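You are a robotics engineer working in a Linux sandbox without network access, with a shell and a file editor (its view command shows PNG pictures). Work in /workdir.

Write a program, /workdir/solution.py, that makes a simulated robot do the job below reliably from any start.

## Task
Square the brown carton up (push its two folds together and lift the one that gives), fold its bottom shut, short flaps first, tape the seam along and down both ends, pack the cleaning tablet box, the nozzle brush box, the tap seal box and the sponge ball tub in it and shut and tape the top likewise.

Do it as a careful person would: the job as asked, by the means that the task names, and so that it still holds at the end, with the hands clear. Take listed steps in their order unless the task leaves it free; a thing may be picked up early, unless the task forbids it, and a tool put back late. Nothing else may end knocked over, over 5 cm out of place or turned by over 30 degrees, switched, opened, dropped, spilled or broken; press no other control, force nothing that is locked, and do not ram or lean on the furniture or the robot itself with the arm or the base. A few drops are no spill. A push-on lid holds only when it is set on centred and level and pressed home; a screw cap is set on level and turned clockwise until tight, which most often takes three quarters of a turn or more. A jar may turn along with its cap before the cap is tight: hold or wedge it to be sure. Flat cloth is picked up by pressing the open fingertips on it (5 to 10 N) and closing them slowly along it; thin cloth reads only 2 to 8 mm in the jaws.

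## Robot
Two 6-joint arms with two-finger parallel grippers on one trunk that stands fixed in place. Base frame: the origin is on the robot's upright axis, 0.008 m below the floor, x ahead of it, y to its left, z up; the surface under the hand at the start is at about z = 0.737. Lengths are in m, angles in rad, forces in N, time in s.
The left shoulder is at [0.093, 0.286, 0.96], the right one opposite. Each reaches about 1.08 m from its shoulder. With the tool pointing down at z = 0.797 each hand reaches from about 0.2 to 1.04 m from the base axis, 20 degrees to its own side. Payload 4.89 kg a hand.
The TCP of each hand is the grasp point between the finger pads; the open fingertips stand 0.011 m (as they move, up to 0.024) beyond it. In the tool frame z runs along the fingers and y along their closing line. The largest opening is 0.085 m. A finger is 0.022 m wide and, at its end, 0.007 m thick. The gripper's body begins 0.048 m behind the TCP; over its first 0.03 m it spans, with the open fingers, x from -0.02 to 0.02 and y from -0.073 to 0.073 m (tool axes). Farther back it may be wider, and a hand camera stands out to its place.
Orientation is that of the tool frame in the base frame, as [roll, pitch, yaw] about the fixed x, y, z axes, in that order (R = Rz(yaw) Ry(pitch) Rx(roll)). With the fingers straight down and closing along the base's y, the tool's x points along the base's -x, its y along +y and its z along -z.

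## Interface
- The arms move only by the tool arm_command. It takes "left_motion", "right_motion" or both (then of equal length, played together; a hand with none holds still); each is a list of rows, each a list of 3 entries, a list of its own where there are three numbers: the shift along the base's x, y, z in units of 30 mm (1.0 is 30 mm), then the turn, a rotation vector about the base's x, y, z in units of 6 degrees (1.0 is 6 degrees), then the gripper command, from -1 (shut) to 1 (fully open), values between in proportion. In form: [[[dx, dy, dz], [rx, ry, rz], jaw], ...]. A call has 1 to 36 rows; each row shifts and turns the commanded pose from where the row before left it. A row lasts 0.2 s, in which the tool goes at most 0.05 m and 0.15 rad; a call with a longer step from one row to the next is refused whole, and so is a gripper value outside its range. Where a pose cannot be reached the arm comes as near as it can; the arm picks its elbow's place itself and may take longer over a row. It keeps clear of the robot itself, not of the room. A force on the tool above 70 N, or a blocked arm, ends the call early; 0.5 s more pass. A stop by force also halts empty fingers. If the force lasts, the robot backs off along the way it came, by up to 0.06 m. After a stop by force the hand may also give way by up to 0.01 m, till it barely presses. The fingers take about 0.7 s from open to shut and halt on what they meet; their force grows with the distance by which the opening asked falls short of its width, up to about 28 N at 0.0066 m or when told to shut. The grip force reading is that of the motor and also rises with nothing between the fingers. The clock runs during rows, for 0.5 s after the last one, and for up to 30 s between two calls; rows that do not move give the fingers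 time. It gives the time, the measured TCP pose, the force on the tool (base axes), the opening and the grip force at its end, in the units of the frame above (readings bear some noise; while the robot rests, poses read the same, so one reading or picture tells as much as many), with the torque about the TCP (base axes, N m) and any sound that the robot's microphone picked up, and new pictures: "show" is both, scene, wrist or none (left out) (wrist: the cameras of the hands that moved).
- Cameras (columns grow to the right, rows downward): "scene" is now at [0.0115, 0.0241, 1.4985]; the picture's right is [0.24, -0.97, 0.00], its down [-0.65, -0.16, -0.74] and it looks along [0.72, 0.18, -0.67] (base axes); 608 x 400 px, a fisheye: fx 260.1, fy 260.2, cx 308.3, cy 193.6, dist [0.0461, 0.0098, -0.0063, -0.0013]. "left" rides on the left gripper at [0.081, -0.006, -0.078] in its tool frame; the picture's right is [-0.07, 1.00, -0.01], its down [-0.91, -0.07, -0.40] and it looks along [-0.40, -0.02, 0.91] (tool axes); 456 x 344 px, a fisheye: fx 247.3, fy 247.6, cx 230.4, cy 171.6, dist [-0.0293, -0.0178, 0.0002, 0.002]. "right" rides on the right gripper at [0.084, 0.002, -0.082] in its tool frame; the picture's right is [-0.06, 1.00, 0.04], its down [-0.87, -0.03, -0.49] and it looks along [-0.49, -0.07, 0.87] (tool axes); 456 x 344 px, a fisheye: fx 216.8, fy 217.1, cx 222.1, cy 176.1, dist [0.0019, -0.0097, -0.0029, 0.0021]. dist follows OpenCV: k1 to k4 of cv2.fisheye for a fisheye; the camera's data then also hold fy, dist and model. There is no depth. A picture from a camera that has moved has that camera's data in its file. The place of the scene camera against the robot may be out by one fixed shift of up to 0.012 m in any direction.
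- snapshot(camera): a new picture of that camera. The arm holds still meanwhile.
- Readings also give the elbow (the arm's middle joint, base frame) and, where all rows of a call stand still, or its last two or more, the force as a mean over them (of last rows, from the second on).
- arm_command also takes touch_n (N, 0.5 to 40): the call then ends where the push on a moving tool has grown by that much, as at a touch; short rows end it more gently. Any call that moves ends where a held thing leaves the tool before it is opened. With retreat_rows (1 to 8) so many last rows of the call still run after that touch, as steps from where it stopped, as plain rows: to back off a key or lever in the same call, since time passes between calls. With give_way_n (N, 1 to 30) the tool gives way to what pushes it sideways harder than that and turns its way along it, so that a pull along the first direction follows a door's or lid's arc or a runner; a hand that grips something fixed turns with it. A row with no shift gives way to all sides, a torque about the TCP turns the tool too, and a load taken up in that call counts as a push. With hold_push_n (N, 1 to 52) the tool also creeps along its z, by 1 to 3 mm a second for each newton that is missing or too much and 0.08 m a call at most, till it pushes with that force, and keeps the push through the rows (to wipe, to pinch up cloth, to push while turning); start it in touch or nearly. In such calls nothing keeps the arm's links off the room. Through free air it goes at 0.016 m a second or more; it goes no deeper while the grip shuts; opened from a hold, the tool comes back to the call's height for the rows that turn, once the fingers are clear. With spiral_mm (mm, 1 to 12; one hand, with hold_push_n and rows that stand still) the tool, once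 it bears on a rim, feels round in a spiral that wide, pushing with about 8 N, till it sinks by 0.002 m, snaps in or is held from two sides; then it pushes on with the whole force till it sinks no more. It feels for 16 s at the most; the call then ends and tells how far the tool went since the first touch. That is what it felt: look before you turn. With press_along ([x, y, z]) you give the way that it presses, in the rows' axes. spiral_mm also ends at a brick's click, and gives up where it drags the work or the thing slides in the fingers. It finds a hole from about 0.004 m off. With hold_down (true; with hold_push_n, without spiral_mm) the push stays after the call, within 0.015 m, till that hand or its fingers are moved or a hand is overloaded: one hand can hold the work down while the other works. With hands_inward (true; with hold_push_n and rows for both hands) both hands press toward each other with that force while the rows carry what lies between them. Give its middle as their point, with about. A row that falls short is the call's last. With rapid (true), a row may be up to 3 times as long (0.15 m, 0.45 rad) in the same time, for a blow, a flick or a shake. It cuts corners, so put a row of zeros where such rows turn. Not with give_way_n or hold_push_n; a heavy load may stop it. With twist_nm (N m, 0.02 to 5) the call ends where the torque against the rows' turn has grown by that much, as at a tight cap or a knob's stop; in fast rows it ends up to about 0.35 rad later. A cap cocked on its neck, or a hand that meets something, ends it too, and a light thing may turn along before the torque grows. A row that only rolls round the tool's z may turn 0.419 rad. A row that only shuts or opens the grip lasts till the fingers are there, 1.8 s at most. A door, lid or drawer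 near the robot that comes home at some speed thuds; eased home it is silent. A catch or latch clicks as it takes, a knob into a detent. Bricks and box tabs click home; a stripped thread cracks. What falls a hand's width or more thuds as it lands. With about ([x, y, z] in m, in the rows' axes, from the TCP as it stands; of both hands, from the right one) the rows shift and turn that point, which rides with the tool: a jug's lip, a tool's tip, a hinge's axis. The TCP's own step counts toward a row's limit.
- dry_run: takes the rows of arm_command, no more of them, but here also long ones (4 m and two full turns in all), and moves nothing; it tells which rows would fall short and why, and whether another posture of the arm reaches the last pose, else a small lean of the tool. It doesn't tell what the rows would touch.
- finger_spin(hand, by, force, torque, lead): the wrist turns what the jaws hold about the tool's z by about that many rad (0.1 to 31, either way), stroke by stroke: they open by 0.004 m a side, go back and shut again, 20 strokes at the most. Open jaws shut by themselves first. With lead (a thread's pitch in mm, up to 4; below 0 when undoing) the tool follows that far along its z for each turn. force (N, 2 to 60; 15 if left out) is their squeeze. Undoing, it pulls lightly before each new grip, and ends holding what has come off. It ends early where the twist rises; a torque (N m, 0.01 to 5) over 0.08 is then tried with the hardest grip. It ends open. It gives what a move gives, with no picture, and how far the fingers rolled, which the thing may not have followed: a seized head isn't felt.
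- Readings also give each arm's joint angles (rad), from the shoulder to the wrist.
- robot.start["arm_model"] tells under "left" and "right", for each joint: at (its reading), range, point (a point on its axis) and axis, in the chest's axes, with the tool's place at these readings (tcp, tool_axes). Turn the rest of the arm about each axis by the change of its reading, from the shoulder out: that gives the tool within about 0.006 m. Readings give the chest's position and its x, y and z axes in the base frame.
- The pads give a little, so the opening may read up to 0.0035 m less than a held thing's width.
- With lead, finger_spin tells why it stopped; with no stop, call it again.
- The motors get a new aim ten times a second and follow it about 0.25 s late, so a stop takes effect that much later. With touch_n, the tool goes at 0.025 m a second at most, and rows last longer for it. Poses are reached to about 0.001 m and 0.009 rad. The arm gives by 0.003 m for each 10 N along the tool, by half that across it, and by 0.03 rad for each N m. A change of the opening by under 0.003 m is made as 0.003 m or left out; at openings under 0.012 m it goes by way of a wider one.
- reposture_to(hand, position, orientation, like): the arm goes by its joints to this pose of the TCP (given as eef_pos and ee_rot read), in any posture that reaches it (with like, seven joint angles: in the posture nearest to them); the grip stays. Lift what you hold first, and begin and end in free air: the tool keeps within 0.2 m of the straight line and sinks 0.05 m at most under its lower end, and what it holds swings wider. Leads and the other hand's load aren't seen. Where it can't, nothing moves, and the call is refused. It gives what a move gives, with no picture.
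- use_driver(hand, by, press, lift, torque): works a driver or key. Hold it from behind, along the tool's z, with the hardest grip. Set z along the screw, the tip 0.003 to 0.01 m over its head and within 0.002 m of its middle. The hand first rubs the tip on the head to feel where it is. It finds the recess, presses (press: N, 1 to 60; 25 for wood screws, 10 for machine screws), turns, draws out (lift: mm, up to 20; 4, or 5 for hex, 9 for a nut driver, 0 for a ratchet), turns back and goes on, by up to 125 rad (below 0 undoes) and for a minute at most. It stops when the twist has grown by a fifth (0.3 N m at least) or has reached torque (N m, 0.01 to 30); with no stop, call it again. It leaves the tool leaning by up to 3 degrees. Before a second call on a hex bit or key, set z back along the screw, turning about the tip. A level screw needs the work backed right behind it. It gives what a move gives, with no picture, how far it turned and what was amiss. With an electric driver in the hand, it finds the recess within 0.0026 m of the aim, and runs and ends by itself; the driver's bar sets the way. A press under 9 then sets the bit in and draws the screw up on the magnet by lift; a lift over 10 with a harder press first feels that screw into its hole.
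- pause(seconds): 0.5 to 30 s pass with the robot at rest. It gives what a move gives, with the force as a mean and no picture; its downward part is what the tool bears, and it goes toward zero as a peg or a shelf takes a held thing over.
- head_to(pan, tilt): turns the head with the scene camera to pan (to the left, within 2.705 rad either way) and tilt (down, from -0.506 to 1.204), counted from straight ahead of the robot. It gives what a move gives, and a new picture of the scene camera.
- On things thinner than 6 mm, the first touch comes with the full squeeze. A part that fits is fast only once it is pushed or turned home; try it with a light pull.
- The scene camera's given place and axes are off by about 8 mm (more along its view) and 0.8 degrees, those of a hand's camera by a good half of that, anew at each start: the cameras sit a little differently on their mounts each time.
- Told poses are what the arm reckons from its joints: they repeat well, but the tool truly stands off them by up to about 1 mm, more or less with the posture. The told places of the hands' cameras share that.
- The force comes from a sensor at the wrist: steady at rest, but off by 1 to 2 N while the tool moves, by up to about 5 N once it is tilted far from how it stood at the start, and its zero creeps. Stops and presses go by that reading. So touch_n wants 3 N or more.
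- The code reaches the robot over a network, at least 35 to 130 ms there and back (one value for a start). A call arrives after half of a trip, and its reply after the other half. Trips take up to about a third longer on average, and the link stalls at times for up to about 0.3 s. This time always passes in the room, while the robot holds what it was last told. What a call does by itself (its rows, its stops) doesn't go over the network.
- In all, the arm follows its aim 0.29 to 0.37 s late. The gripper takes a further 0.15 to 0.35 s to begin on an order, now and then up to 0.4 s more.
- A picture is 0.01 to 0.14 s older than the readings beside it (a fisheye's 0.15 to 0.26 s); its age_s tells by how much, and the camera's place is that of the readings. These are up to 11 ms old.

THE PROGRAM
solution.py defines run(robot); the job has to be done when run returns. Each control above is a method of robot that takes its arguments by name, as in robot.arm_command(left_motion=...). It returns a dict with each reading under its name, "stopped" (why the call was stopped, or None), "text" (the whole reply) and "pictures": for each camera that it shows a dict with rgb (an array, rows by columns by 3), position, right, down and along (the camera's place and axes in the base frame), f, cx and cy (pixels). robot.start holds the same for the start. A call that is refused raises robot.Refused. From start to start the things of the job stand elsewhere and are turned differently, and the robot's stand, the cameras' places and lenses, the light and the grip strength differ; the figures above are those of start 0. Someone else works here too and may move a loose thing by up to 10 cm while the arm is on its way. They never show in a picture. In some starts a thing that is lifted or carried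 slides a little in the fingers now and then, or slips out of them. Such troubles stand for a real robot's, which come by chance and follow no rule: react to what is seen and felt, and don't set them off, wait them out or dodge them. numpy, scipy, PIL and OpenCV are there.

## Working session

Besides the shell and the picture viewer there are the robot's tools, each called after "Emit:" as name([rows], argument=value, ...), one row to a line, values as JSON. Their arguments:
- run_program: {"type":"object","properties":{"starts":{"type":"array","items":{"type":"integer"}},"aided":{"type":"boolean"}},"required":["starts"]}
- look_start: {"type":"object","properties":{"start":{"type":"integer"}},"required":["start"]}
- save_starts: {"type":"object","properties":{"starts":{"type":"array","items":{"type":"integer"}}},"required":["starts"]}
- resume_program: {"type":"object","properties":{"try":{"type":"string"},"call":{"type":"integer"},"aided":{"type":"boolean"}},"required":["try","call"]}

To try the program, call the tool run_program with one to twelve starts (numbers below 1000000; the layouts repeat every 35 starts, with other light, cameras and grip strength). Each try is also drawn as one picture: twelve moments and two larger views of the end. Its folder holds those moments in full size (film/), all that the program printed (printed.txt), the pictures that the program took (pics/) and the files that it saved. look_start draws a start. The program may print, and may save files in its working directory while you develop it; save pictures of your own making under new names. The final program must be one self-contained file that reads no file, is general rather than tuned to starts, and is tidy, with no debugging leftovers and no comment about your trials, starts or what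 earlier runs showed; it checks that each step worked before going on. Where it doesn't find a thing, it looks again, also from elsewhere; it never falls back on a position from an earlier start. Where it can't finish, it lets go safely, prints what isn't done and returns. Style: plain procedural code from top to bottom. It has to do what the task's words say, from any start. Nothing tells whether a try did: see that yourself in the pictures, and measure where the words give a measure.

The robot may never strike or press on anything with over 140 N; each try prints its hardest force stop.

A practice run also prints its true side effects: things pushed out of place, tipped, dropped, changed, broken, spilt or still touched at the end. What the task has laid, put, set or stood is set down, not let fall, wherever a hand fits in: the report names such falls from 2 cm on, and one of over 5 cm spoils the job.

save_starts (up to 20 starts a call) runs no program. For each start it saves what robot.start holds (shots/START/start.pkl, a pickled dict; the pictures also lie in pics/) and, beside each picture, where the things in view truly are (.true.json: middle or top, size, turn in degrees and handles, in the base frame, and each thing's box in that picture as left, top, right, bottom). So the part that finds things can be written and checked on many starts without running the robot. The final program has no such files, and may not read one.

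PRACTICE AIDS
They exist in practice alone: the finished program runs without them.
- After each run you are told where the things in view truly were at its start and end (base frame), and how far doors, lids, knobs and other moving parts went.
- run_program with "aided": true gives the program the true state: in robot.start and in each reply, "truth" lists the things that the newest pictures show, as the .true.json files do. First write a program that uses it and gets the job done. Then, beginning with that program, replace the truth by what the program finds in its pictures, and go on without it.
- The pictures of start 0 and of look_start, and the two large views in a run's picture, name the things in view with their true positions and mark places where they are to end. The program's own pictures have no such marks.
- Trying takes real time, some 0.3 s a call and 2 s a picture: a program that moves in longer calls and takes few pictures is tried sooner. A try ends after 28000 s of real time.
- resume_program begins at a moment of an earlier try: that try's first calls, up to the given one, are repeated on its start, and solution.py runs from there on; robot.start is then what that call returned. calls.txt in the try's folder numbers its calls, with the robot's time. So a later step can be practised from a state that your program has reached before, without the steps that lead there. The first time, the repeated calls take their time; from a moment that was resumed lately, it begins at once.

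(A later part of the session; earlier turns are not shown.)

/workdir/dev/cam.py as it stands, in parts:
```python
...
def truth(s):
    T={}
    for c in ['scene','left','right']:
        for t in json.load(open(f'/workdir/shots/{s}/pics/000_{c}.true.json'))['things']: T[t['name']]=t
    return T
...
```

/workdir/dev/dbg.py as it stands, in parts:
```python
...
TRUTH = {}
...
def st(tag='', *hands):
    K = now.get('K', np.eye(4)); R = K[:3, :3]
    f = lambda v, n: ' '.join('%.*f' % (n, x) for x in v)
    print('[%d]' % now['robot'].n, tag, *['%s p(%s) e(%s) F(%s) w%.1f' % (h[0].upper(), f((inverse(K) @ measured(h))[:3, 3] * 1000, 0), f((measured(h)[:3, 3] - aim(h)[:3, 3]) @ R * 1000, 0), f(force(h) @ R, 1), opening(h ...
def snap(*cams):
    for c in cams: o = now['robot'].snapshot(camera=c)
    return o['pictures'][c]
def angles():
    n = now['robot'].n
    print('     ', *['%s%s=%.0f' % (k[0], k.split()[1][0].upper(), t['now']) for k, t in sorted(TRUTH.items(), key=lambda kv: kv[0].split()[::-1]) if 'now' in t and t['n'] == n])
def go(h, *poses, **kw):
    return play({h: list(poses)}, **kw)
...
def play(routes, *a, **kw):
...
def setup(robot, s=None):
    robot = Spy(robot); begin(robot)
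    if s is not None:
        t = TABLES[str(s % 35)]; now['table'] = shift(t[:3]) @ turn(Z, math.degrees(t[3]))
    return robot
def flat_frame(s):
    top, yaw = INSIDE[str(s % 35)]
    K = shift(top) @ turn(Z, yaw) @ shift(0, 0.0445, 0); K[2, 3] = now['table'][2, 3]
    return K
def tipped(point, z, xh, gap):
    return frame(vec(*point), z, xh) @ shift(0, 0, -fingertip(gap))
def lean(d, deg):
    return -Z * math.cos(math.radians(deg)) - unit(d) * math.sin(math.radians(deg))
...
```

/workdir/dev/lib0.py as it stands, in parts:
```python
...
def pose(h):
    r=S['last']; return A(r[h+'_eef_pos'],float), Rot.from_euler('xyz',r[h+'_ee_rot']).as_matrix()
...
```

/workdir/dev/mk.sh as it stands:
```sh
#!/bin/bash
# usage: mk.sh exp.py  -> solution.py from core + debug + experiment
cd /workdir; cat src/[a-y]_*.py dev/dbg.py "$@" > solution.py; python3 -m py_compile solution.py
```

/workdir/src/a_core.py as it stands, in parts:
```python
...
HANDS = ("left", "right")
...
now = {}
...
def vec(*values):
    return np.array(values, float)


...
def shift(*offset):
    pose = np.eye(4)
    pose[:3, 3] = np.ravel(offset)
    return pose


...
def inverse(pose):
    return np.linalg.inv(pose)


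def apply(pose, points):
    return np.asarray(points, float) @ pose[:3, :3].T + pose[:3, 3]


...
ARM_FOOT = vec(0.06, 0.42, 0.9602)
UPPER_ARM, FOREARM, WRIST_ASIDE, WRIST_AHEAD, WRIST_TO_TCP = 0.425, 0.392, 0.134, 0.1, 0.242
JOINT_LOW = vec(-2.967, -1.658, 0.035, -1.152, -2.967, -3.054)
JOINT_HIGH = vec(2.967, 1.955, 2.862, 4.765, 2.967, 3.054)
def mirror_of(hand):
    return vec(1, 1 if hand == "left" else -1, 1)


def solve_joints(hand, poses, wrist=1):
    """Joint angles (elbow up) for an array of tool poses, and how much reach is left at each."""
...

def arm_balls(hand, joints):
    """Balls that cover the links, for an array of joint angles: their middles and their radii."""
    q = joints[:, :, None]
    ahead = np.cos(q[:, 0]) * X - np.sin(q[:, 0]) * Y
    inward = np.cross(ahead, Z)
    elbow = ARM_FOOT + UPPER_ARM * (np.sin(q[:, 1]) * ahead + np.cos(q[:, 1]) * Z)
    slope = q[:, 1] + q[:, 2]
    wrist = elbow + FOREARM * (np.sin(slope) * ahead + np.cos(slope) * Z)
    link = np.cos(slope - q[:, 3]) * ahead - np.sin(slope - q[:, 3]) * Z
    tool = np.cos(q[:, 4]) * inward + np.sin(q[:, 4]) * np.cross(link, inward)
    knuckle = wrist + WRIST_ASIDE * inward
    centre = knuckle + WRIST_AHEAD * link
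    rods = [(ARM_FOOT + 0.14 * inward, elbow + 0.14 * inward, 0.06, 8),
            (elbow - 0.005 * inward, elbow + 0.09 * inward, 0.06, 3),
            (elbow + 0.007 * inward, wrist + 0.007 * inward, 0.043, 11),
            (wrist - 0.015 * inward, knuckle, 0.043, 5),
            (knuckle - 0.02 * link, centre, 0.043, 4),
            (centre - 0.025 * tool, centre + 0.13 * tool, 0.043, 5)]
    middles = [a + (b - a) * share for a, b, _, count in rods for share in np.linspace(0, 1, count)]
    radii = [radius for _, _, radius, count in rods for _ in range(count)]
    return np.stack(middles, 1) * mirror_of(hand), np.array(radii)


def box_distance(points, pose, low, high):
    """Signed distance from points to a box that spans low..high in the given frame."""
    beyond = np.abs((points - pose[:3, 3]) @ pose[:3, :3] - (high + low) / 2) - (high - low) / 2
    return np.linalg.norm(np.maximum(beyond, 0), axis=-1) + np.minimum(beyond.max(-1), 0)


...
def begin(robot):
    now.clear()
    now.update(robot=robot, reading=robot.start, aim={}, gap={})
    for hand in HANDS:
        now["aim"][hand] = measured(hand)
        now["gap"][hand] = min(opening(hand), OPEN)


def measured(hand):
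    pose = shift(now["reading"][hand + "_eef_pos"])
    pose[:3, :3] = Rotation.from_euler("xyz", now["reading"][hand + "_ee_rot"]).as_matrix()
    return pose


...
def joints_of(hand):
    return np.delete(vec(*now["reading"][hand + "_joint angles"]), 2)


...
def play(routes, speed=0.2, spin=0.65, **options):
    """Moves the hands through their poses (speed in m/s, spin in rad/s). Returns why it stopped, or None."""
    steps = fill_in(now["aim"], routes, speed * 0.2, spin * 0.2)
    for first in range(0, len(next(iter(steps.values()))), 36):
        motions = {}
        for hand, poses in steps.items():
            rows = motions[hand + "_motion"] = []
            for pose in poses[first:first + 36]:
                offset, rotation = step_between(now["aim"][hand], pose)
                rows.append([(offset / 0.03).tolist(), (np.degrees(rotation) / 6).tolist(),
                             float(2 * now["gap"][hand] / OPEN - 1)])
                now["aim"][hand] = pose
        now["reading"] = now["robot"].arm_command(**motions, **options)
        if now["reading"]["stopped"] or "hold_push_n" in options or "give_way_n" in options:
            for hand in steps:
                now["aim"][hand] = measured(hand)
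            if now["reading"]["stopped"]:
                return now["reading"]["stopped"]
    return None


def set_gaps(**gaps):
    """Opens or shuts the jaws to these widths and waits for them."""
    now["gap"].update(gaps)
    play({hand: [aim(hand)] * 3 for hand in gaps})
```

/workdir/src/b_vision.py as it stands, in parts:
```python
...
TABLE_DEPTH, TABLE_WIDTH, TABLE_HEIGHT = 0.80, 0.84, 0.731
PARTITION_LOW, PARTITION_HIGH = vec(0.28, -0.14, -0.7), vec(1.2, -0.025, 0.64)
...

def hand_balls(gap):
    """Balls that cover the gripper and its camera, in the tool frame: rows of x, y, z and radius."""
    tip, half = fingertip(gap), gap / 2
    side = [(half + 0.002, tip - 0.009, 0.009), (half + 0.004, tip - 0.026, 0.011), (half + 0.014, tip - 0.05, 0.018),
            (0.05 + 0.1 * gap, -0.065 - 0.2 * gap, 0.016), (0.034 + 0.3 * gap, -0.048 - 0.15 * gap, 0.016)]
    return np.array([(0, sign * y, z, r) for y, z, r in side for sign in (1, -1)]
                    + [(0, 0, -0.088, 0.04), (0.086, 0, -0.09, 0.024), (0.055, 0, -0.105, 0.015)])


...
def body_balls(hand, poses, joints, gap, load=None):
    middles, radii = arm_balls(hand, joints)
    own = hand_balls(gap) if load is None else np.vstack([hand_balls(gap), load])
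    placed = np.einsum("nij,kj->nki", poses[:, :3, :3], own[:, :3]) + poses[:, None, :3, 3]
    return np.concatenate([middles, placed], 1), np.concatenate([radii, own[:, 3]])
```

View /workdir/dev/v.png

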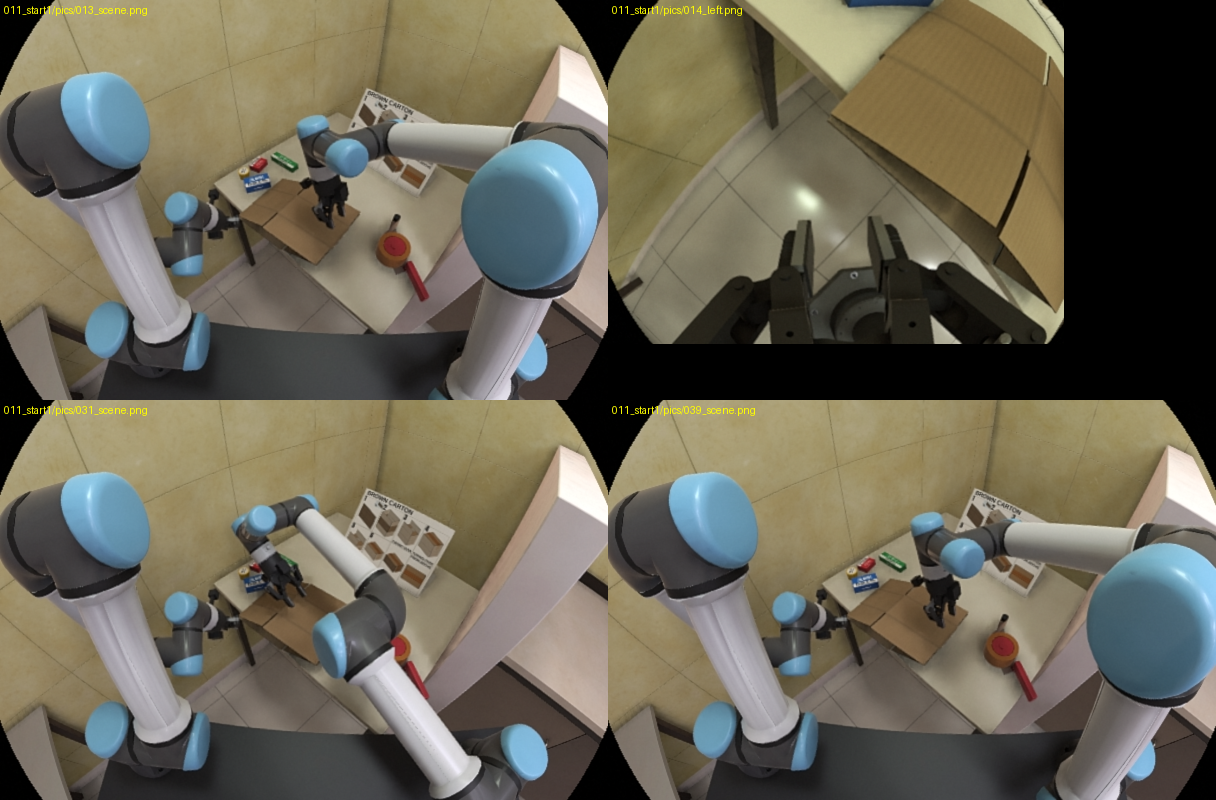

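```bash
cd /workdir; python3 - <<'E'
s=open('src/a_core.py').read()
s=s.replace('''def arm_balls(hand, joints):
    """Balls that cover the links, for an array of joint angles: their middles and their radii."""
    q = joints''','''def arm_skeleton(joints):
    """Directions and joint places of a left arm, for an array of joint angles."""
    q = joints''')
s=s.replace('''    centre = knuckle + WRIST_AHEAD * link
    rods =''','''    return inward, link, tool, elbow, wrist, knuckle, knuckle + WRIST_AHEAD * link


def tool_poses(hand, joints):
    _, link, tool, _, _, _, centre = arm_skeleton(joints)
    roll = joints[:, 5:]
    x = np.sin(roll) * np.cross(tool, link) - np.cos(roll) * link
    m = mirror_of(hand)
    poses = np.tile(np.eye(4), (len(joints), 1, 1))
    poses[:, :3] = np.stack([x * m, np.cross(tool * m, x * m), tool * m, (centre + WRIST_TO_TCP * tool) * m], -1)
    return poses


def arm_balls(hand, joints):
    """Balls that cover the links, for an array of joint angles: their middles and their radii."""
    inward, link, tool, elbow, wrist, knuckle, centre = arm_skeleton(joints)
    rods =''')
a=s.index('        if now["reading"]["stopped"] or "hold'); b=s.index('def set_gaps')
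s=s[:a]+'''        why = now["reading"]["stopped"] or ("out of reach" if "out of reach" in now["reading"]["text"] else None)
        if why:
            for hand in steps if "as much as was asked" in why else HANDS:
                now["aim"][hand] = measured(hand)
            return why
    return None


'''+s[b:]
open('src/a_core.py','w').write(s)
s=open('src/b_vision.py').read()
a=s.index('def hand_balls'); rest=s[a:]
open('src/b_vision.py','w').write(s[:a].rstrip()+'\n')
open('src/c_plan.py','w').write('\n\n# ---------------------------------------------------------------- keeping clear\n\n'+rest+'''

def furniture():
    """The fixed things as boxes: frame, low corner, high corner."""
    table = now["table"]
    return [(table, PARTITION_LOW, PARTITION_HIGH),
            (table, vec(0, 0, -0.05), vec(TABLE_DEPTH, TABLE_WIDTH, 0)),
            (table, vec(-2, TABLE_WIDTH + 0.02, -1), vec(2, 2, 2)),
            (np.eye(4), vec(-0.1, -0.55, 0.7), vec(0.17, 0.55, 0.8)),
            (np.eye(4), vec(-0.2, -0.08, 0.7), vec(0.05, 0.08, 1.58))]


def other(hand):
    return HANDS[hand == "left"]


def standing_balls(hand):
    middles, radii = body_balls(hand, measured(hand)[None], joints_of(hand)[None], now["gap"][hand], now["load"][hand])
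    return middles[0], radii


def clearance(hand, joints, boxes, neighbour=None):
    """For each posture, the least distance of the arm and its load to the boxes, the other arm and itself."""
    middles, radii = body_balls(hand, tool_poses(hand, joints), joints, now["gap"][hand], now["load"][hand])
    gaps = [(box_distance(middles, *box) - radii).min(1) for box in boxes]
    if neighbour is not None:
        squares = (middles ** 2).sum(-1)[..., None] + (neighbour[0] ** 2).sum(-1) - 2 * middles @ neighbour[0].T
        gaps.append((np.sqrt(np.abs(squares)) - radii[:, None] - neighbour[1]).min((1, 2)))
    foot = np.broadcast_to((ARM_FOOT - np.outer([0, 0.1], Z)) * mirror_of(hand), (len(joints), 2, 3))
    trunk, girth = np.concatenate([foot, middles[:, :20]], 1), np.concatenate([[0.07, 0.07], radii[:20]])
    gaps.append((np.linalg.norm(middles[:, 35:, None] - trunk[:, None], axis=-1) - radii[35:, None] - girth).min((1, 2)))
    return np.min(gaps, 0)


def joint_line(a, b):
    count = math.ceil(np.abs((b - a) * vec(1, 1, 0.7, 0.45, 0.45, 0.3)).max() / 0.035)
    return np.linspace(a, b, count + 2)


def find_way(hand, start, goal, boxes, margin):
    """A chain of postures from start to goal that keeps the margin (two random trees, then short cuts), or None."""
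    neighbour = standing_balls(other(hand))
    ends = np.array([start, goal])
    spare = clearance(hand, ends, boxes, neighbour) - 0.003

    def free(a, b):
        line = joint_line(a, b)
        needed = (spare + 0.06 * np.abs(line[:, None] - ends).max(-1)).min(1)
        return (clearance(hand, line, boxes, neighbour) > np.minimum(needed, margin)).all()

    if free(start, goal):
        return [start, goal]
    chance = np.random.default_rng(0)
    low, high = np.maximum(ends.min(0) - 0.7, JOINT_LOW + 0.1), np.minimum(ends.max(0) + 0.7, JOINT_HIGH - 0.1)
    low[2] = max(low[2], 0.4)
    if start[4] > 0 and goal[4] > 0:
        low[4] = max(low[4], 0.25)
    if start[4] < 0 and goal[4] < 0:
        high[4] = min(high[4], -0.25)
    trees = [[[start]], [[goal]]]
    for attempt in range(900):
        target = chance.uniform(low, high)
        grown, waiting = trees[attempt % 2], trees[1 - attempt % 2]
        branch = min(grown, key=lambda chain: np.linalg.norm(chain[-1] - target))
        target = branch[-1] + (target - branch[-1]) * min(1, chance.uniform(0.3, 1) / np.linalg.norm(target - branch[-1]))
        if not free(branch[-1], target):
            continue
        grown.append(branch + [target])
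        partner = min(waiting, key=lambda chain: np.linalg.norm(chain[-1] - target))
        if free(target, partner[-1]):
            chain = (grown[-1] + partner[::-1])[::1 - 2 * (attempt % 2)]
            for _ in range(25):
                chain = [p for a, b in zip(chain, chain[1:]) for p in (a, (a + b) / 2)] + [goal] if len(chain) < 6 else chain
                first, last = sorted(chance.choice(len(chain), 2, replace=False))
                if free(chain[first], chain[last]):
                    chain = chain[:first + 1] + chain[last:]
            return chain
    return None


def travel(hand, pose, wrist=None, speed=0.24, spin=0.7):
    """Takes the hand to a pose through free air, round everything that is known."""
    start = joints_of(hand)
    goal, reach = solve_joints(hand, pose[None], wrist or np.sign(start[4]))
    if reach[0] < 0 or (goal < JOINT_LOW).any() or (goal > JOINT_HIGH).any():
        raise RuntimeError(f"the {hand} hand cannot reach where it has to go")
    boxes = furniture() + list(now["things"].values())
    chain = find_way(hand, start, goal[0], boxes, 0.035) or find_way(hand, start, goal[0], boxes, 0.018)
    if chain is None:
        raise RuntimeError(f"the {hand} hand has no free way to where it has to go")
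    postures = np.vstack([joint_line(a, b)[1:] for a, b in zip(chain, chain[1:])])
    why = play({hand: list(tool_poses(hand, postures))}, speed, spin)
    if why:
        raise RuntimeError(f"the {hand} hand was held up: {why}")
''')
s=open('src/a_core.py').read()
s=s.replace('aim={}, gap={})','aim={}, gap={}, load=dict.fromkeys(HANDS), things={})')
open('src/a_core.py','w').write(s)
exec(s); q=np.array([[0.3,0.7,0.95,1.43,-1.2,0.42]])
for h in HANDS: print(solve_joints(h,tool_poses(h,q),-1))
E
cat >> dev/dbg.py <<'E'
def true_K():
    """Carton frame (origin on the outer face of the front wall) from the newest truth."""
    n = max(t['n'] for t in TRUTH.values()); T = {k: t for k, t in TRUTH.items() if t['n'] == n and 'pivot' in t}
    th = next((t['now'] if k != 'back wall' else 180 - t['now'] for k, t in T.items() if 'wall' in k), 90)
    c, s = math.cos(math.radians(th)), math.sin(math.radians(th)); d = vec(c, 0, s); o = vec(0, 0, .0035); nr = vec(s, 0, -c)
    M = {'left wall': o - .11 * X + .075 * d - .00175 * nr, 'right wall': o + .11 * X + .075 * d + .00175 * nr, 'back wall': o + .15 * d + .00175 * Z, 'front wall': o / 2}
    a, b = [], []
    for k, t in T.items():
        w = k.split()
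        if w[1] == 'wall': a.append(M[k]); b.append(t['centre'])
        else:
            sg = 1 if w[1] == 'top' else -1
            p = M[w[0] + ' wall'] + sg * Y * (.047 if w[0] in ('left', 'right') else .0507)
            ax = np.cross(sg * Y, {'left': nr, 'right': -nr, 'front': Z, 'back': -Z}[w[0]])
            a += [p, p + .1 * ax, p - .1 * ax]; b += [t['pivot'], vec(*t['pivot']) + .1 * vec(*t['axis']), vec(*t['pivot']) - .1 * vec(*t['axis'])]
    a, b = np.array(a), np.array(b)
    K = np.eye(4); K[:3, :3] = Rotation.align_vectors(b - b.mean(0), a - a.mean(0))[0].as_matrix(); K[:3, 3] = b.mean(0) - K[:3, :3] @ a.mean(0)
    e = np.abs(apply(K, a) - b).max()
    if e > .003: print('true_K resid', e)
    return K, th
E
cat > dev/e1.py <<'E'
def run(robot):
    s = 1
    robot = setup(robot, s); snap('scene'); K, th = true_K(); now['K'] = K; print(th, (inverse(flat_frame(1)) @ K)[:3])
    now['things']['c'] = (K, vec(-.11,-.126,0), vec(.25,.126,.065))
    def R(th, push=0, up=0):
        ln = 10 - max(0, th - 30) * 0.3
        c = vec(0.11 + 0.15 * math.cos(math.radians(th)) + 0.0035 * math.sin(math.radians(th)), 0, 0.0035 + up + 0.15 * math.sin(math.radians(th)))
        if th > 105: return K @ tipped(c + vec(-math.cos(math.radians(th)), 0, -math.sin(math.radians(th))) * .018, lean(X, -5), -X, 0.05) @ shift(-0.011, 0, 0)
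        return K @ tipped(c, lean(X, ln), -X, 0.05) @ shift(-0.011 + push, 0, 0.018)
    def arc(a, b): go('right', *[R(t, 0.001) for t in np.linspace(a, b, 7)[1:]], speed=0.06); robot.pause(seconds=.5); st(b); angles()
    now['gap']['left'] = 0.07
    P = lambda y, z: K @ tipped([0.03, y, z], lean(-Y, 58), Y, 0.07) @ shift(0.011, 0, 0)
    travel('left', P(-.18, .03)); go('left', P(-.113, .012), P(-.113, -.002), speed=.05); st('press'); angles(); snap('scene', 'left')
    travel('right', R(th, -.02)); go('right', R(th))
    arc(th, 60); arc(60, 90); arc(90, 60); arc(60, 110); arc(110, 90); arc(90, 60); arc(60, 100); arc(100, 140); snap('scene'); arc(140, 110); arc(110, 90); arc(90, 50); snap('scene')
E
dev/mk.sh dev/e1.py
```

```text
(array([[ 0.3 ,  0.7 ,  0.95,  1.43, -1.2 ,  0.42]]), array([0.09029111]))
(array([[ 0.3 ,  0.7 ,  0.95,  1.43, -1.2 ,  0.42]]), array([0.09029111]))
```

Emit:
resume_program(try="011_start1", call=8, aided=true)

```text
start 1: the program crashed; ended at 17 s after 1 calls; force stops 0; side effects: none; picture: runs/012_start1/film.png
truly, at the start (base frame, m): cleaning tablet box middle [0.728, 0.252, 0.749], turned -67.0 degrees; brown carton inside top [0.545, 0.128, 0.81], turned -125.0 degrees; nozzle brush box middle [0.864, 0.159, 0.745], turned -128.0 degrees; tap seal box middle [0.842, 0.269, 0.745], turned 155.0 degrees; sponge ball tub middle [0.777, 0.316, 0.75], turned 3.0 degrees; brown carton back top flap middle [0.57, -0.071, 0.743], turned to 0.0 degrees (shut 90.0, open 0.0); brown carton back wall middle [0.496, -0.02, 0.743], turned to 178.0 degrees (shut 90.0, open 0.0); brown carton back bottom flap middle [0.423, 0.03, 0.743], turned to 0.0 degrees (shut 90.0, open 0.0); red tape gun middle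 [0.412, -0.263, 0.761], turned 18.0 degrees; brown carton front top flap middle [0.655, 0.053, 0.734], turned to 0.0 degrees (shut 90.0, open 0.0); brown carton left top flap middle [0.671, 0.084, 0.74], turned to 0.0 degrees (shut 90.0, open 0.0); brown carton left wall middle [0.602, 0.132, 0.74], turned to 2.0 degrees (shut 90.0, open 0.0); brown carton front bottom flap middle [0.508, 0.153, 0.734], turned to 0.0 degrees (shut 90.0, open 0.0); brown carton left bottom flap middle [0.532, 0.18, 0.74], turned to 0.0 degrees (shut 90.0, open 0.0)
truly, at the end (base frame, m): cleaning tablet box middle [0.728, 0.252, 0.749], turned -67.0 degrees; brown carton inside top [0.57, 0.162, 0.81], turned -125.0 degrees; nozzle brush box middle [0.864, 0.159, 0.745], turned -128.0 degrees; tap seal box middle [0.842, 0.269, 0.745], turned 155.0 degrees; sponge ball tub middle [0.777, 0.316, 0.75], turned 3.0 degrees; brown carton left wall middle [0.63, 0.17, 0.765], turned to 21.7 degrees (shut 90.0, open 0.0); brown carton left bottom flap middle [0.561, 0.219, 0.765], turned to -0.0 degrees (shut 90.0, open 0.0); brown carton back wall middle [0.527, 0.022, 0.793], turned to 158.3 degrees (shut 90.0, open 0.0); brown carton left top flap middle [0.7, 0.121, 0.765], turned to -0.0 degrees (shut 90.0, open 0.0); brown carton back bottom flap middle [0.454, 0.073, 0.793], turned to 0.0 degrees (shut 90.0, open 0.0); brown carton right bottom flap middle [0.434, 0.037, 0.762], turned to -0.0 degrees (shut 90.0, open 0.0); brown carton back top flap middle [0.6, -0.029, 0.793], turned to 0.0 degrees (shut 90.0, open 0.0); brown carton front bottom flap middle [0.534, 0.187, 0.734], turned to -0.0 degrees (shut 90.0, open 0.0); brown carton front top flap middle [0.679, 0.086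, 0.734], turned to 0.0 degrees (shut 90.0, open 0.0); red tape gun middle [0.412, -0.263, 0.761], turned 18.0 degrees
truly, parts that move: brown carton back top flap turns from 90 (shut) to 0 (open) degrees: 0 at the start, 0 to 0 on the way, 0 at the end; brown carton back wall turns from 90 (shut) to 0 (open) degrees: 178 at the start, 111.4 to 178 on the way, 158.3 at the end; brown carton back bottom flap turns from 90 (shut) to 0 (open) degrees: 0 at the start, 0 to 0 on the way, 0 at the end; brown carton front top flap turns from 90 (shut) to 0 (open) degrees: 0 at the start, 0 to 0 on the way, 0 at the end; brown carton left top flap turns from 90 (shut) to 0 (open) degrees: 0 at the start, 0 to 0 on the way, -0 at the end; brown carton left wall turns from 90 (shut) to 0 (open) degrees: 2 at the start, 2 to 68.6 on the way, 21.7 at the end; brown carton front bottom flap turns from 90 (shut) to 0 (open) degrees: 0 at the start, 0 to 0 on the way, -0 at the end; brown carton left bottom flap turns from 90 (shut) to 0 (open) degrees: 0 at the start, 0 to 0 on the way, -0 at the end
21.7 [[ 1.     -0.0014 -0.0008 -0.042 ]
 [ 0.0014  1.     -0.0006  0.0013]
 [ 0.0008  0.0006  1.      0.0002]]
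Traceback (most recent call last):
  File "solution.py", line 556, in run
    travel('left', P(-.18, .03)); go('left', P(-.113, .012), P(-.113, -.002), speed=.05); st('press'); angles(); snap('scene', 'left')
    ~~~~~~^^^^^^^^^^^^^^^^^^^^^^
  File "solution.py", line 450, in travel
    raise RuntimeError(f"the {hand} hand cannot reach where it has to go")
RuntimeError: the left hand cannot reach where it has to go
```

```bash
cd /workdir && ls -la . src dev runs && cat src/a_core.py
```

```text
.:
total 72
drwxr-xr-x  9 agent agent  4096 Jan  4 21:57 .
drwxr-xr-x 22 root  root   4096 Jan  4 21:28 ..
drwxr-xr-x  2 agent agent  4096 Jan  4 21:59 __pycache__
drwxr-xr-x  2 agent agent  4096 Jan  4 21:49 dev
drwxr-xr-x  2 agent agent  4096 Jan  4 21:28 pics
drwxr-xr-x 14 agent agent  4096 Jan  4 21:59 runs
drwxr-xr-x 37 agent agent  4096 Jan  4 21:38 shots
-rw-r--r--  1 agent agent 30158 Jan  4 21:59 solution.py
drwxr-xr-x  2 agent agent  4096 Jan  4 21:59 src
drwxr-xr-x  3 agent agent  4096 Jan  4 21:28 start0

dev:
total 9320
drwxr-xr-x 2 agent agent    4096 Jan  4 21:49 .
drwxr-xr-x 9 agent agent    4096 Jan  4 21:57 ..
-rw-r--r-- 1 agent agent    1590 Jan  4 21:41 cam.py
-rw-r--r-- 1 agent agent    8924 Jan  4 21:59 dbg.py
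-rw-r--r-- 1 agent agent    1304 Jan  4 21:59 e1.py
-rwxr-xr-x 1 agent agent     219 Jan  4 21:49 last.sh
-rw-r--r-- 1 agent agent    1753 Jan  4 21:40 lib0.py
-rw-r--r-- 1 agent agent 2998248 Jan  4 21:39 m0.png
-rw-r--r-- 1 agent agent 2849892 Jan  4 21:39 m1.png
-rw-r--r-- 1 agent agent 2572833 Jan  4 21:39 m2.png
-rwxr-xr-x 1 agent agent     178 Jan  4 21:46 mk.sh
-rw-r--r-- 1 agent agent     418 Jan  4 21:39 mont.py
-rw-r--r-- 1 agent agent     567 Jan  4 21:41 pics.py
-rw-r--r-- 1 agent agent    3148 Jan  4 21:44 room.py
-rw-r--r-- 1 agent agent    2727 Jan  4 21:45 tables.json
-rw-r--r-- 1 agent agent 1060317 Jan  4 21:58 v.png

runs:
total 56
drwxr-xr-x 14 agent agent 4096 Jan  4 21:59 .
drwxr-xr-x  9 agent agent 4096 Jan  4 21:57 ..
drwxr-xr-x  3 agent agent 4096 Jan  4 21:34 002_start1
drwxr-xr-x  4 agent agent 4096 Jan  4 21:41 004_start0
drwxr-xr-x  4 agent agent 4096 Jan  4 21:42 005_start0
drwxr-xr-x  4 agent agent 4096 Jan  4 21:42 005_start10
drwxr-xr-x  4 agent agent 4096 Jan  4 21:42 005_start7
drwxr-xr-x  4 agent agent 4096 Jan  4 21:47 006_start3
drwxr-xr-x  4 agent agent 4096 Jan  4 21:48 007_start10
drwxr-xr-x  4 agent agent 4096 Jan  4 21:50 008_start14
drwxr-xr-x  4 agent agent 4096 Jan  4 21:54 009_start14
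drwxr-xr-x  4 agent agent 4096 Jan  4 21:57 010_start14
drwxr-xr-x  4 agent agent 4096 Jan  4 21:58 011_start1
drwxr-xr-x  4 agent agent 4096 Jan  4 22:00 012_start1

src:
total 36
drwxr-xr-x 2 agent agent 4096 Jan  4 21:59 .
drwxr-xr-x 9 agent agent 4096 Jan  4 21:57 ..
-rw-r--r-- 1 agent agent 9190 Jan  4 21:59 a_core.py
-rw-r--r-- 1 agent agent 4906 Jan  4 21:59 b_vision.py
-rw-r--r-- 1 agent agent 5834 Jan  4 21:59 c_plan.py
import math

import cv2
import numpy as np
from scipy.optimize import least_squares, minimize
from scipy.spatial.transform import Rotation

HANDS = ("left", "right")
X, Y, Z = np.eye(3)
OPEN = 0.085

# What the program knows as it goes: the robot, its last readings and aims, and the things found.
now = {}


# ---------------------------------------------------------------- geometry

def vec(*values):
    return np.array(values, float)


def unit(v):
    return np.asarray(v, float) / np.linalg.norm(v)


def turn(axis, degrees, point=(0, 0, 0)):
    """The 4x4 turn about an axis through a point."""
    x, y, z = unit(axis)
    cross = np.array([[0, -z, y], [z, 0, -x], [-y, x, 0]])
    angle = math.radians(degrees)
    pose = np.eye(4)
    pose[:3, :3] += math.sin(angle) * cross + (1 - math.cos(angle)) * cross @ cross
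    pose[:3, 3] = point - pose[:3, :3] @ point
    return pose


def shift(*offset):
    pose = np.eye(4)
    pose[:3, 3] = np.ravel(offset)
    return pose


def frame(point, z_axis, x_hint):
    """The pose at a point with this z axis and with its x axis as near to the hint as may be."""
    z = unit(z_axis)
    x = unit(x_hint - z * np.dot(x_hint, z))
    pose = shift(point)
    pose[:3, :3] = np.column_stack([x, np.cross(z, x), z])
    return pose


def inverse(pose):
    return np.linalg.inv(pose)


def apply(pose, points):
    return np.asarray(points, float) @ pose[:3, :3].T + pose[:3, 3]


def heading(direction):
    return math.degrees(math.atan2(direction[1], direction[0]))


def wrap(degrees, period=360):
    return (degrees + period / 2) % period - period / 2


def step_between(a, b):
    """The shift and the rotation vector, in base axes, from one pose to another."""
    return b[:3, 3] - a[:3, 3], Rotation.from_matrix(b[:3, :3] @ a[:3, :3].T).as_rotvec()


def stepped(pose, offset, rotation):
    moved = shift(pose[:3, 3] + offset)
    moved[:3, :3] = Rotation.from_rotvec(rotation).as_matrix() @ pose[:3, :3]
    return moved


def blend(a, b, share):
    offset, rotation = step_between(a, b)
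    return stepped(a, offset * share, rotation * share)


# ---------------------------------------------------------------- arm model
# The right arm is the mirror image of the left one, so both are worked out as a left arm.

ARM_FOOT = vec(0.06, 0.42, 0.9602)
UPPER_ARM, FOREARM, WRIST_ASIDE, WRIST_AHEAD, WRIST_TO_TCP = 0.425, 0.392, 0.134, 0.1, 0.242
JOINT_LOW = vec(-2.967, -1.658, 0.035, -1.152, -2.967, -3.054)
JOINT_HIGH = vec(2.967, 1.955, 2.862, 4.765, 2.967, 3.054)


def mirror_of(hand):
    return vec(1, 1 if hand == "left" else -1, 1)


def solve_joints(hand, poses, wrist=1):
    """Joint angles (elbow up) for an array of tool poses, and how much reach is left at each."""
    m = mirror_of(hand)
    axes = poses[:, :3, :3] * m[:, None] * m
    centre = poses[:, :3, 3] * m - WRIST_TO_TCP * axes[:, :, 2] - ARM_FOOT
    radius = np.hypot(centre[:, 0], centre[:, 1])
    aside = np.arcsin(np.minimum(WRIST_ASIDE / radius, 1))
    swing = np.arctan2(centre[:, 1], centre[:, 0]) + aside
    c, s = np.cos(swing)[:, None], np.sin(swing)[:, None]
    axes = axes * vec(-1, 1, -1)
    ahead, left, up = c * axes[:, 0] + s * axes[:, 1], c * axes[:, 1] - s * axes[:, 0], axes[:, 2]
    pitch = np.arctan2(wrist * ahead[:, 2], wrist * up[:, 2])
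    out = radius * np.cos(aside) - WRIST_AHEAD * np.cos(pitch)
    high = centre[:, 2] + WRIST_AHEAD * np.sin(pitch)
    span = np.hypot(out, high)
    elbow = np.arccos(np.clip((span ** 2 - UPPER_ARM ** 2 - FOREARM ** 2) / (2 * UPPER_ARM * FOREARM), -1, 1))
    lift = np.arctan2(out, high) - np.arctan2(FOREARM * np.sin(elbow), UPPER_ARM + FOREARM * np.cos(elbow))
    joints = np.column_stack([-swing, lift, elbow, (lift + elbow - pitch + 1.33) % (2 * np.pi) - 1.33,
                              wrist * np.arccos(np.clip(left[:, 2], -1, 1)),
                              np.arctan2(wrist * left[:, 0], wrist * left[:, 1])])
    return joints, np.minimum(UPPER_ARM + FOREARM - span, radius - WRIST_ASIDE - 0.02)


def arm_skeleton(joints):
    """Directions and joint places of a left arm, for an array of joint angles."""
    q = joints[:, :, None]
    ahead = np.cos(q[:, 0]) * X - np.sin(q[:, 0]) * Y
    inward = np.cross(ahead, Z)
    elbow = ARM_FOOT + UPPER_ARM * (np.sin(q[:, 1]) * ahead + np.cos(q[:, 1]) * Z)
    slope = q[:, 1] + q[:, 2]
    wrist = elbow + FOREARM * (np.sin(slope) * ahead + np.cos(slope) * Z)
    link = np.cos(slope - q[:, 3]) * ahead - np.sin(slope - q[:, 3]) * Z
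    tool = np.cos(q[:, 4]) * inward + np.sin(q[:, 4]) * np.cross(link, inward)
    knuckle = wrist + WRIST_ASIDE * inward
    return inward, link, tool, elbow, wrist, knuckle, knuckle + WRIST_AHEAD * link


def tool_poses(hand, joints):
    _, link, tool, _, _, _, centre = arm_skeleton(joints)
    roll = joints[:, 5:]
    x = np.sin(roll) * np.cross(tool, link) - np.cos(roll) * link
    m = mirror_of(hand)
    poses = np.tile(np.eye(4), (len(joints), 1, 1))
    poses[:, :3] = np.stack([x * m, np.cross(tool * m, x * m), tool * m, (centre + WRIST_TO_TCP * tool) * m], -1)
    return poses


def arm_balls(hand, joints):
    """Balls that cover the links, for an array of joint angles: their middles and their radii."""
    inward, link, tool, elbow, wrist, knuckle, centre = arm_skeleton(joints)
    rods = [(ARM_FOOT + 0.14 * inward, elbow + 0.14 * inward, 0.06, 8),
            (elbow - 0.005 * inward, elbow + 0.09 * inward, 0.06, 3),
            (elbow + 0.007 * inward, wrist + 0.007 * inward, 0.043, 11),
            (wrist - 0.015 * inward, knuckle, 0.043, 5),
            (knuckle - 0.02 * link, centre, 0.043, 4),
            (centre - 0.025 * tool, centre + 0.13 * tool, 0.043, 5)]
    middles = [a + (b - a) * share for a, b, _, count in rods for share in np.linspace(0, 1, count)]
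    radii = [radius for _, _, radius, count in rods for _ in range(count)]
    return np.stack(middles, 1) * mirror_of(hand), np.array(radii)


def box_distance(points, pose, low, high):
    """Signed distance from points to a box that spans low..high in the given frame."""
    beyond = np.abs((points - pose[:3, 3]) @ pose[:3, :3] - (high + low) / 2) - (high - low) / 2
    return np.linalg.norm(np.maximum(beyond, 0), axis=-1) + np.minimum(beyond.max(-1), 0)


# ---------------------------------------------------------------- moving

def begin(robot):
    now.clear()
    now.update(robot=robot, reading=robot.start, aim={}, gap={}, load=dict.fromkeys(HANDS), things={})
    for hand in HANDS:
        now["aim"][hand] = measured(hand)
        now["gap"][hand] = min(opening(hand), OPEN)


def measured(hand):
    pose = shift(now["reading"][hand + "_eef_pos"])
    pose[:3, :3] = Rotation.from_euler("xyz", now["reading"][hand + "_ee_rot"]).as_matrix()
    return pose


def aim(hand):
    return now["aim"][hand].copy()


def force(hand):
    return vec(*now["reading"][hand + "_wrist_force"])


def opening(hand):
    return now["reading"][hand + "_gripper_width"]


def joints_of(hand):
    return np.delete(vec(*now["reading"][hand + "_joint angles"]), 2)


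def fill_in(starts, routes, stride, swing):
    """Splits the routes of one or both hands into equally many small steps."""
    steps = {hand: [] for hand in routes}
    last = dict(starts)
    for index in range(max(len(route) for route in routes.values())):
        goals = {hand: route[min(index, len(route) - 1)] for hand, route in routes.items()}
        legs = {hand: step_between(last[hand], goals[hand]) for hand in routes}
        length = max(max(np.linalg.norm(offset) / stride, np.linalg.norm(rotation) / swing)
                     for offset, rotation in legs.values())
        count = max(1, math.ceil(length - 1e-6))
        for hand, (offset, rotation) in legs.items():
            steps[hand] += [stepped(last[hand], offset * k / count, rotation * k / count) for k in range(1, count + 1)]
        last.update(goals)
    return steps


def play(routes, speed=0.2, spin=0.65, **options):
    """Moves the hands through their poses (speed in m/s, spin in rad/s). Returns why it stopped, or None."""
    steps = fill_in(now["aim"], routes, speed * 0.2, spin * 0.2)
    for first in range(0, len(next(iter(steps.values()))), 36):
        motions = {}
        for hand, poses in steps.items():
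            rows = motions[hand + "_motion"] = []
            for pose in poses[first:first + 36]:
                offset, rotation = step_between(now["aim"][hand], pose)
                rows.append([(offset / 0.03).tolist(), (np.degrees(rotation) / 6).tolist(),
                             float(2 * now["gap"][hand] / OPEN - 1)])
                now["aim"][hand] = pose
        now["reading"] = now["robot"].arm_command(**motions, **options)
        why = now["reading"]["stopped"] or ("out of reach" if "out of reach" in now["reading"]["text"] else None)
        if why:
            for hand in steps if "as much as was asked" in why else HANDS:
                now["aim"][hand] = measured(hand)
            return why
    return None


def set_gaps(**gaps):
    """Opens or shuts the jaws to these widths and waits for them."""
    now["gap"].update(gaps)
    play({hand: [aim(hand)] * 3 for hand in gaps})
```

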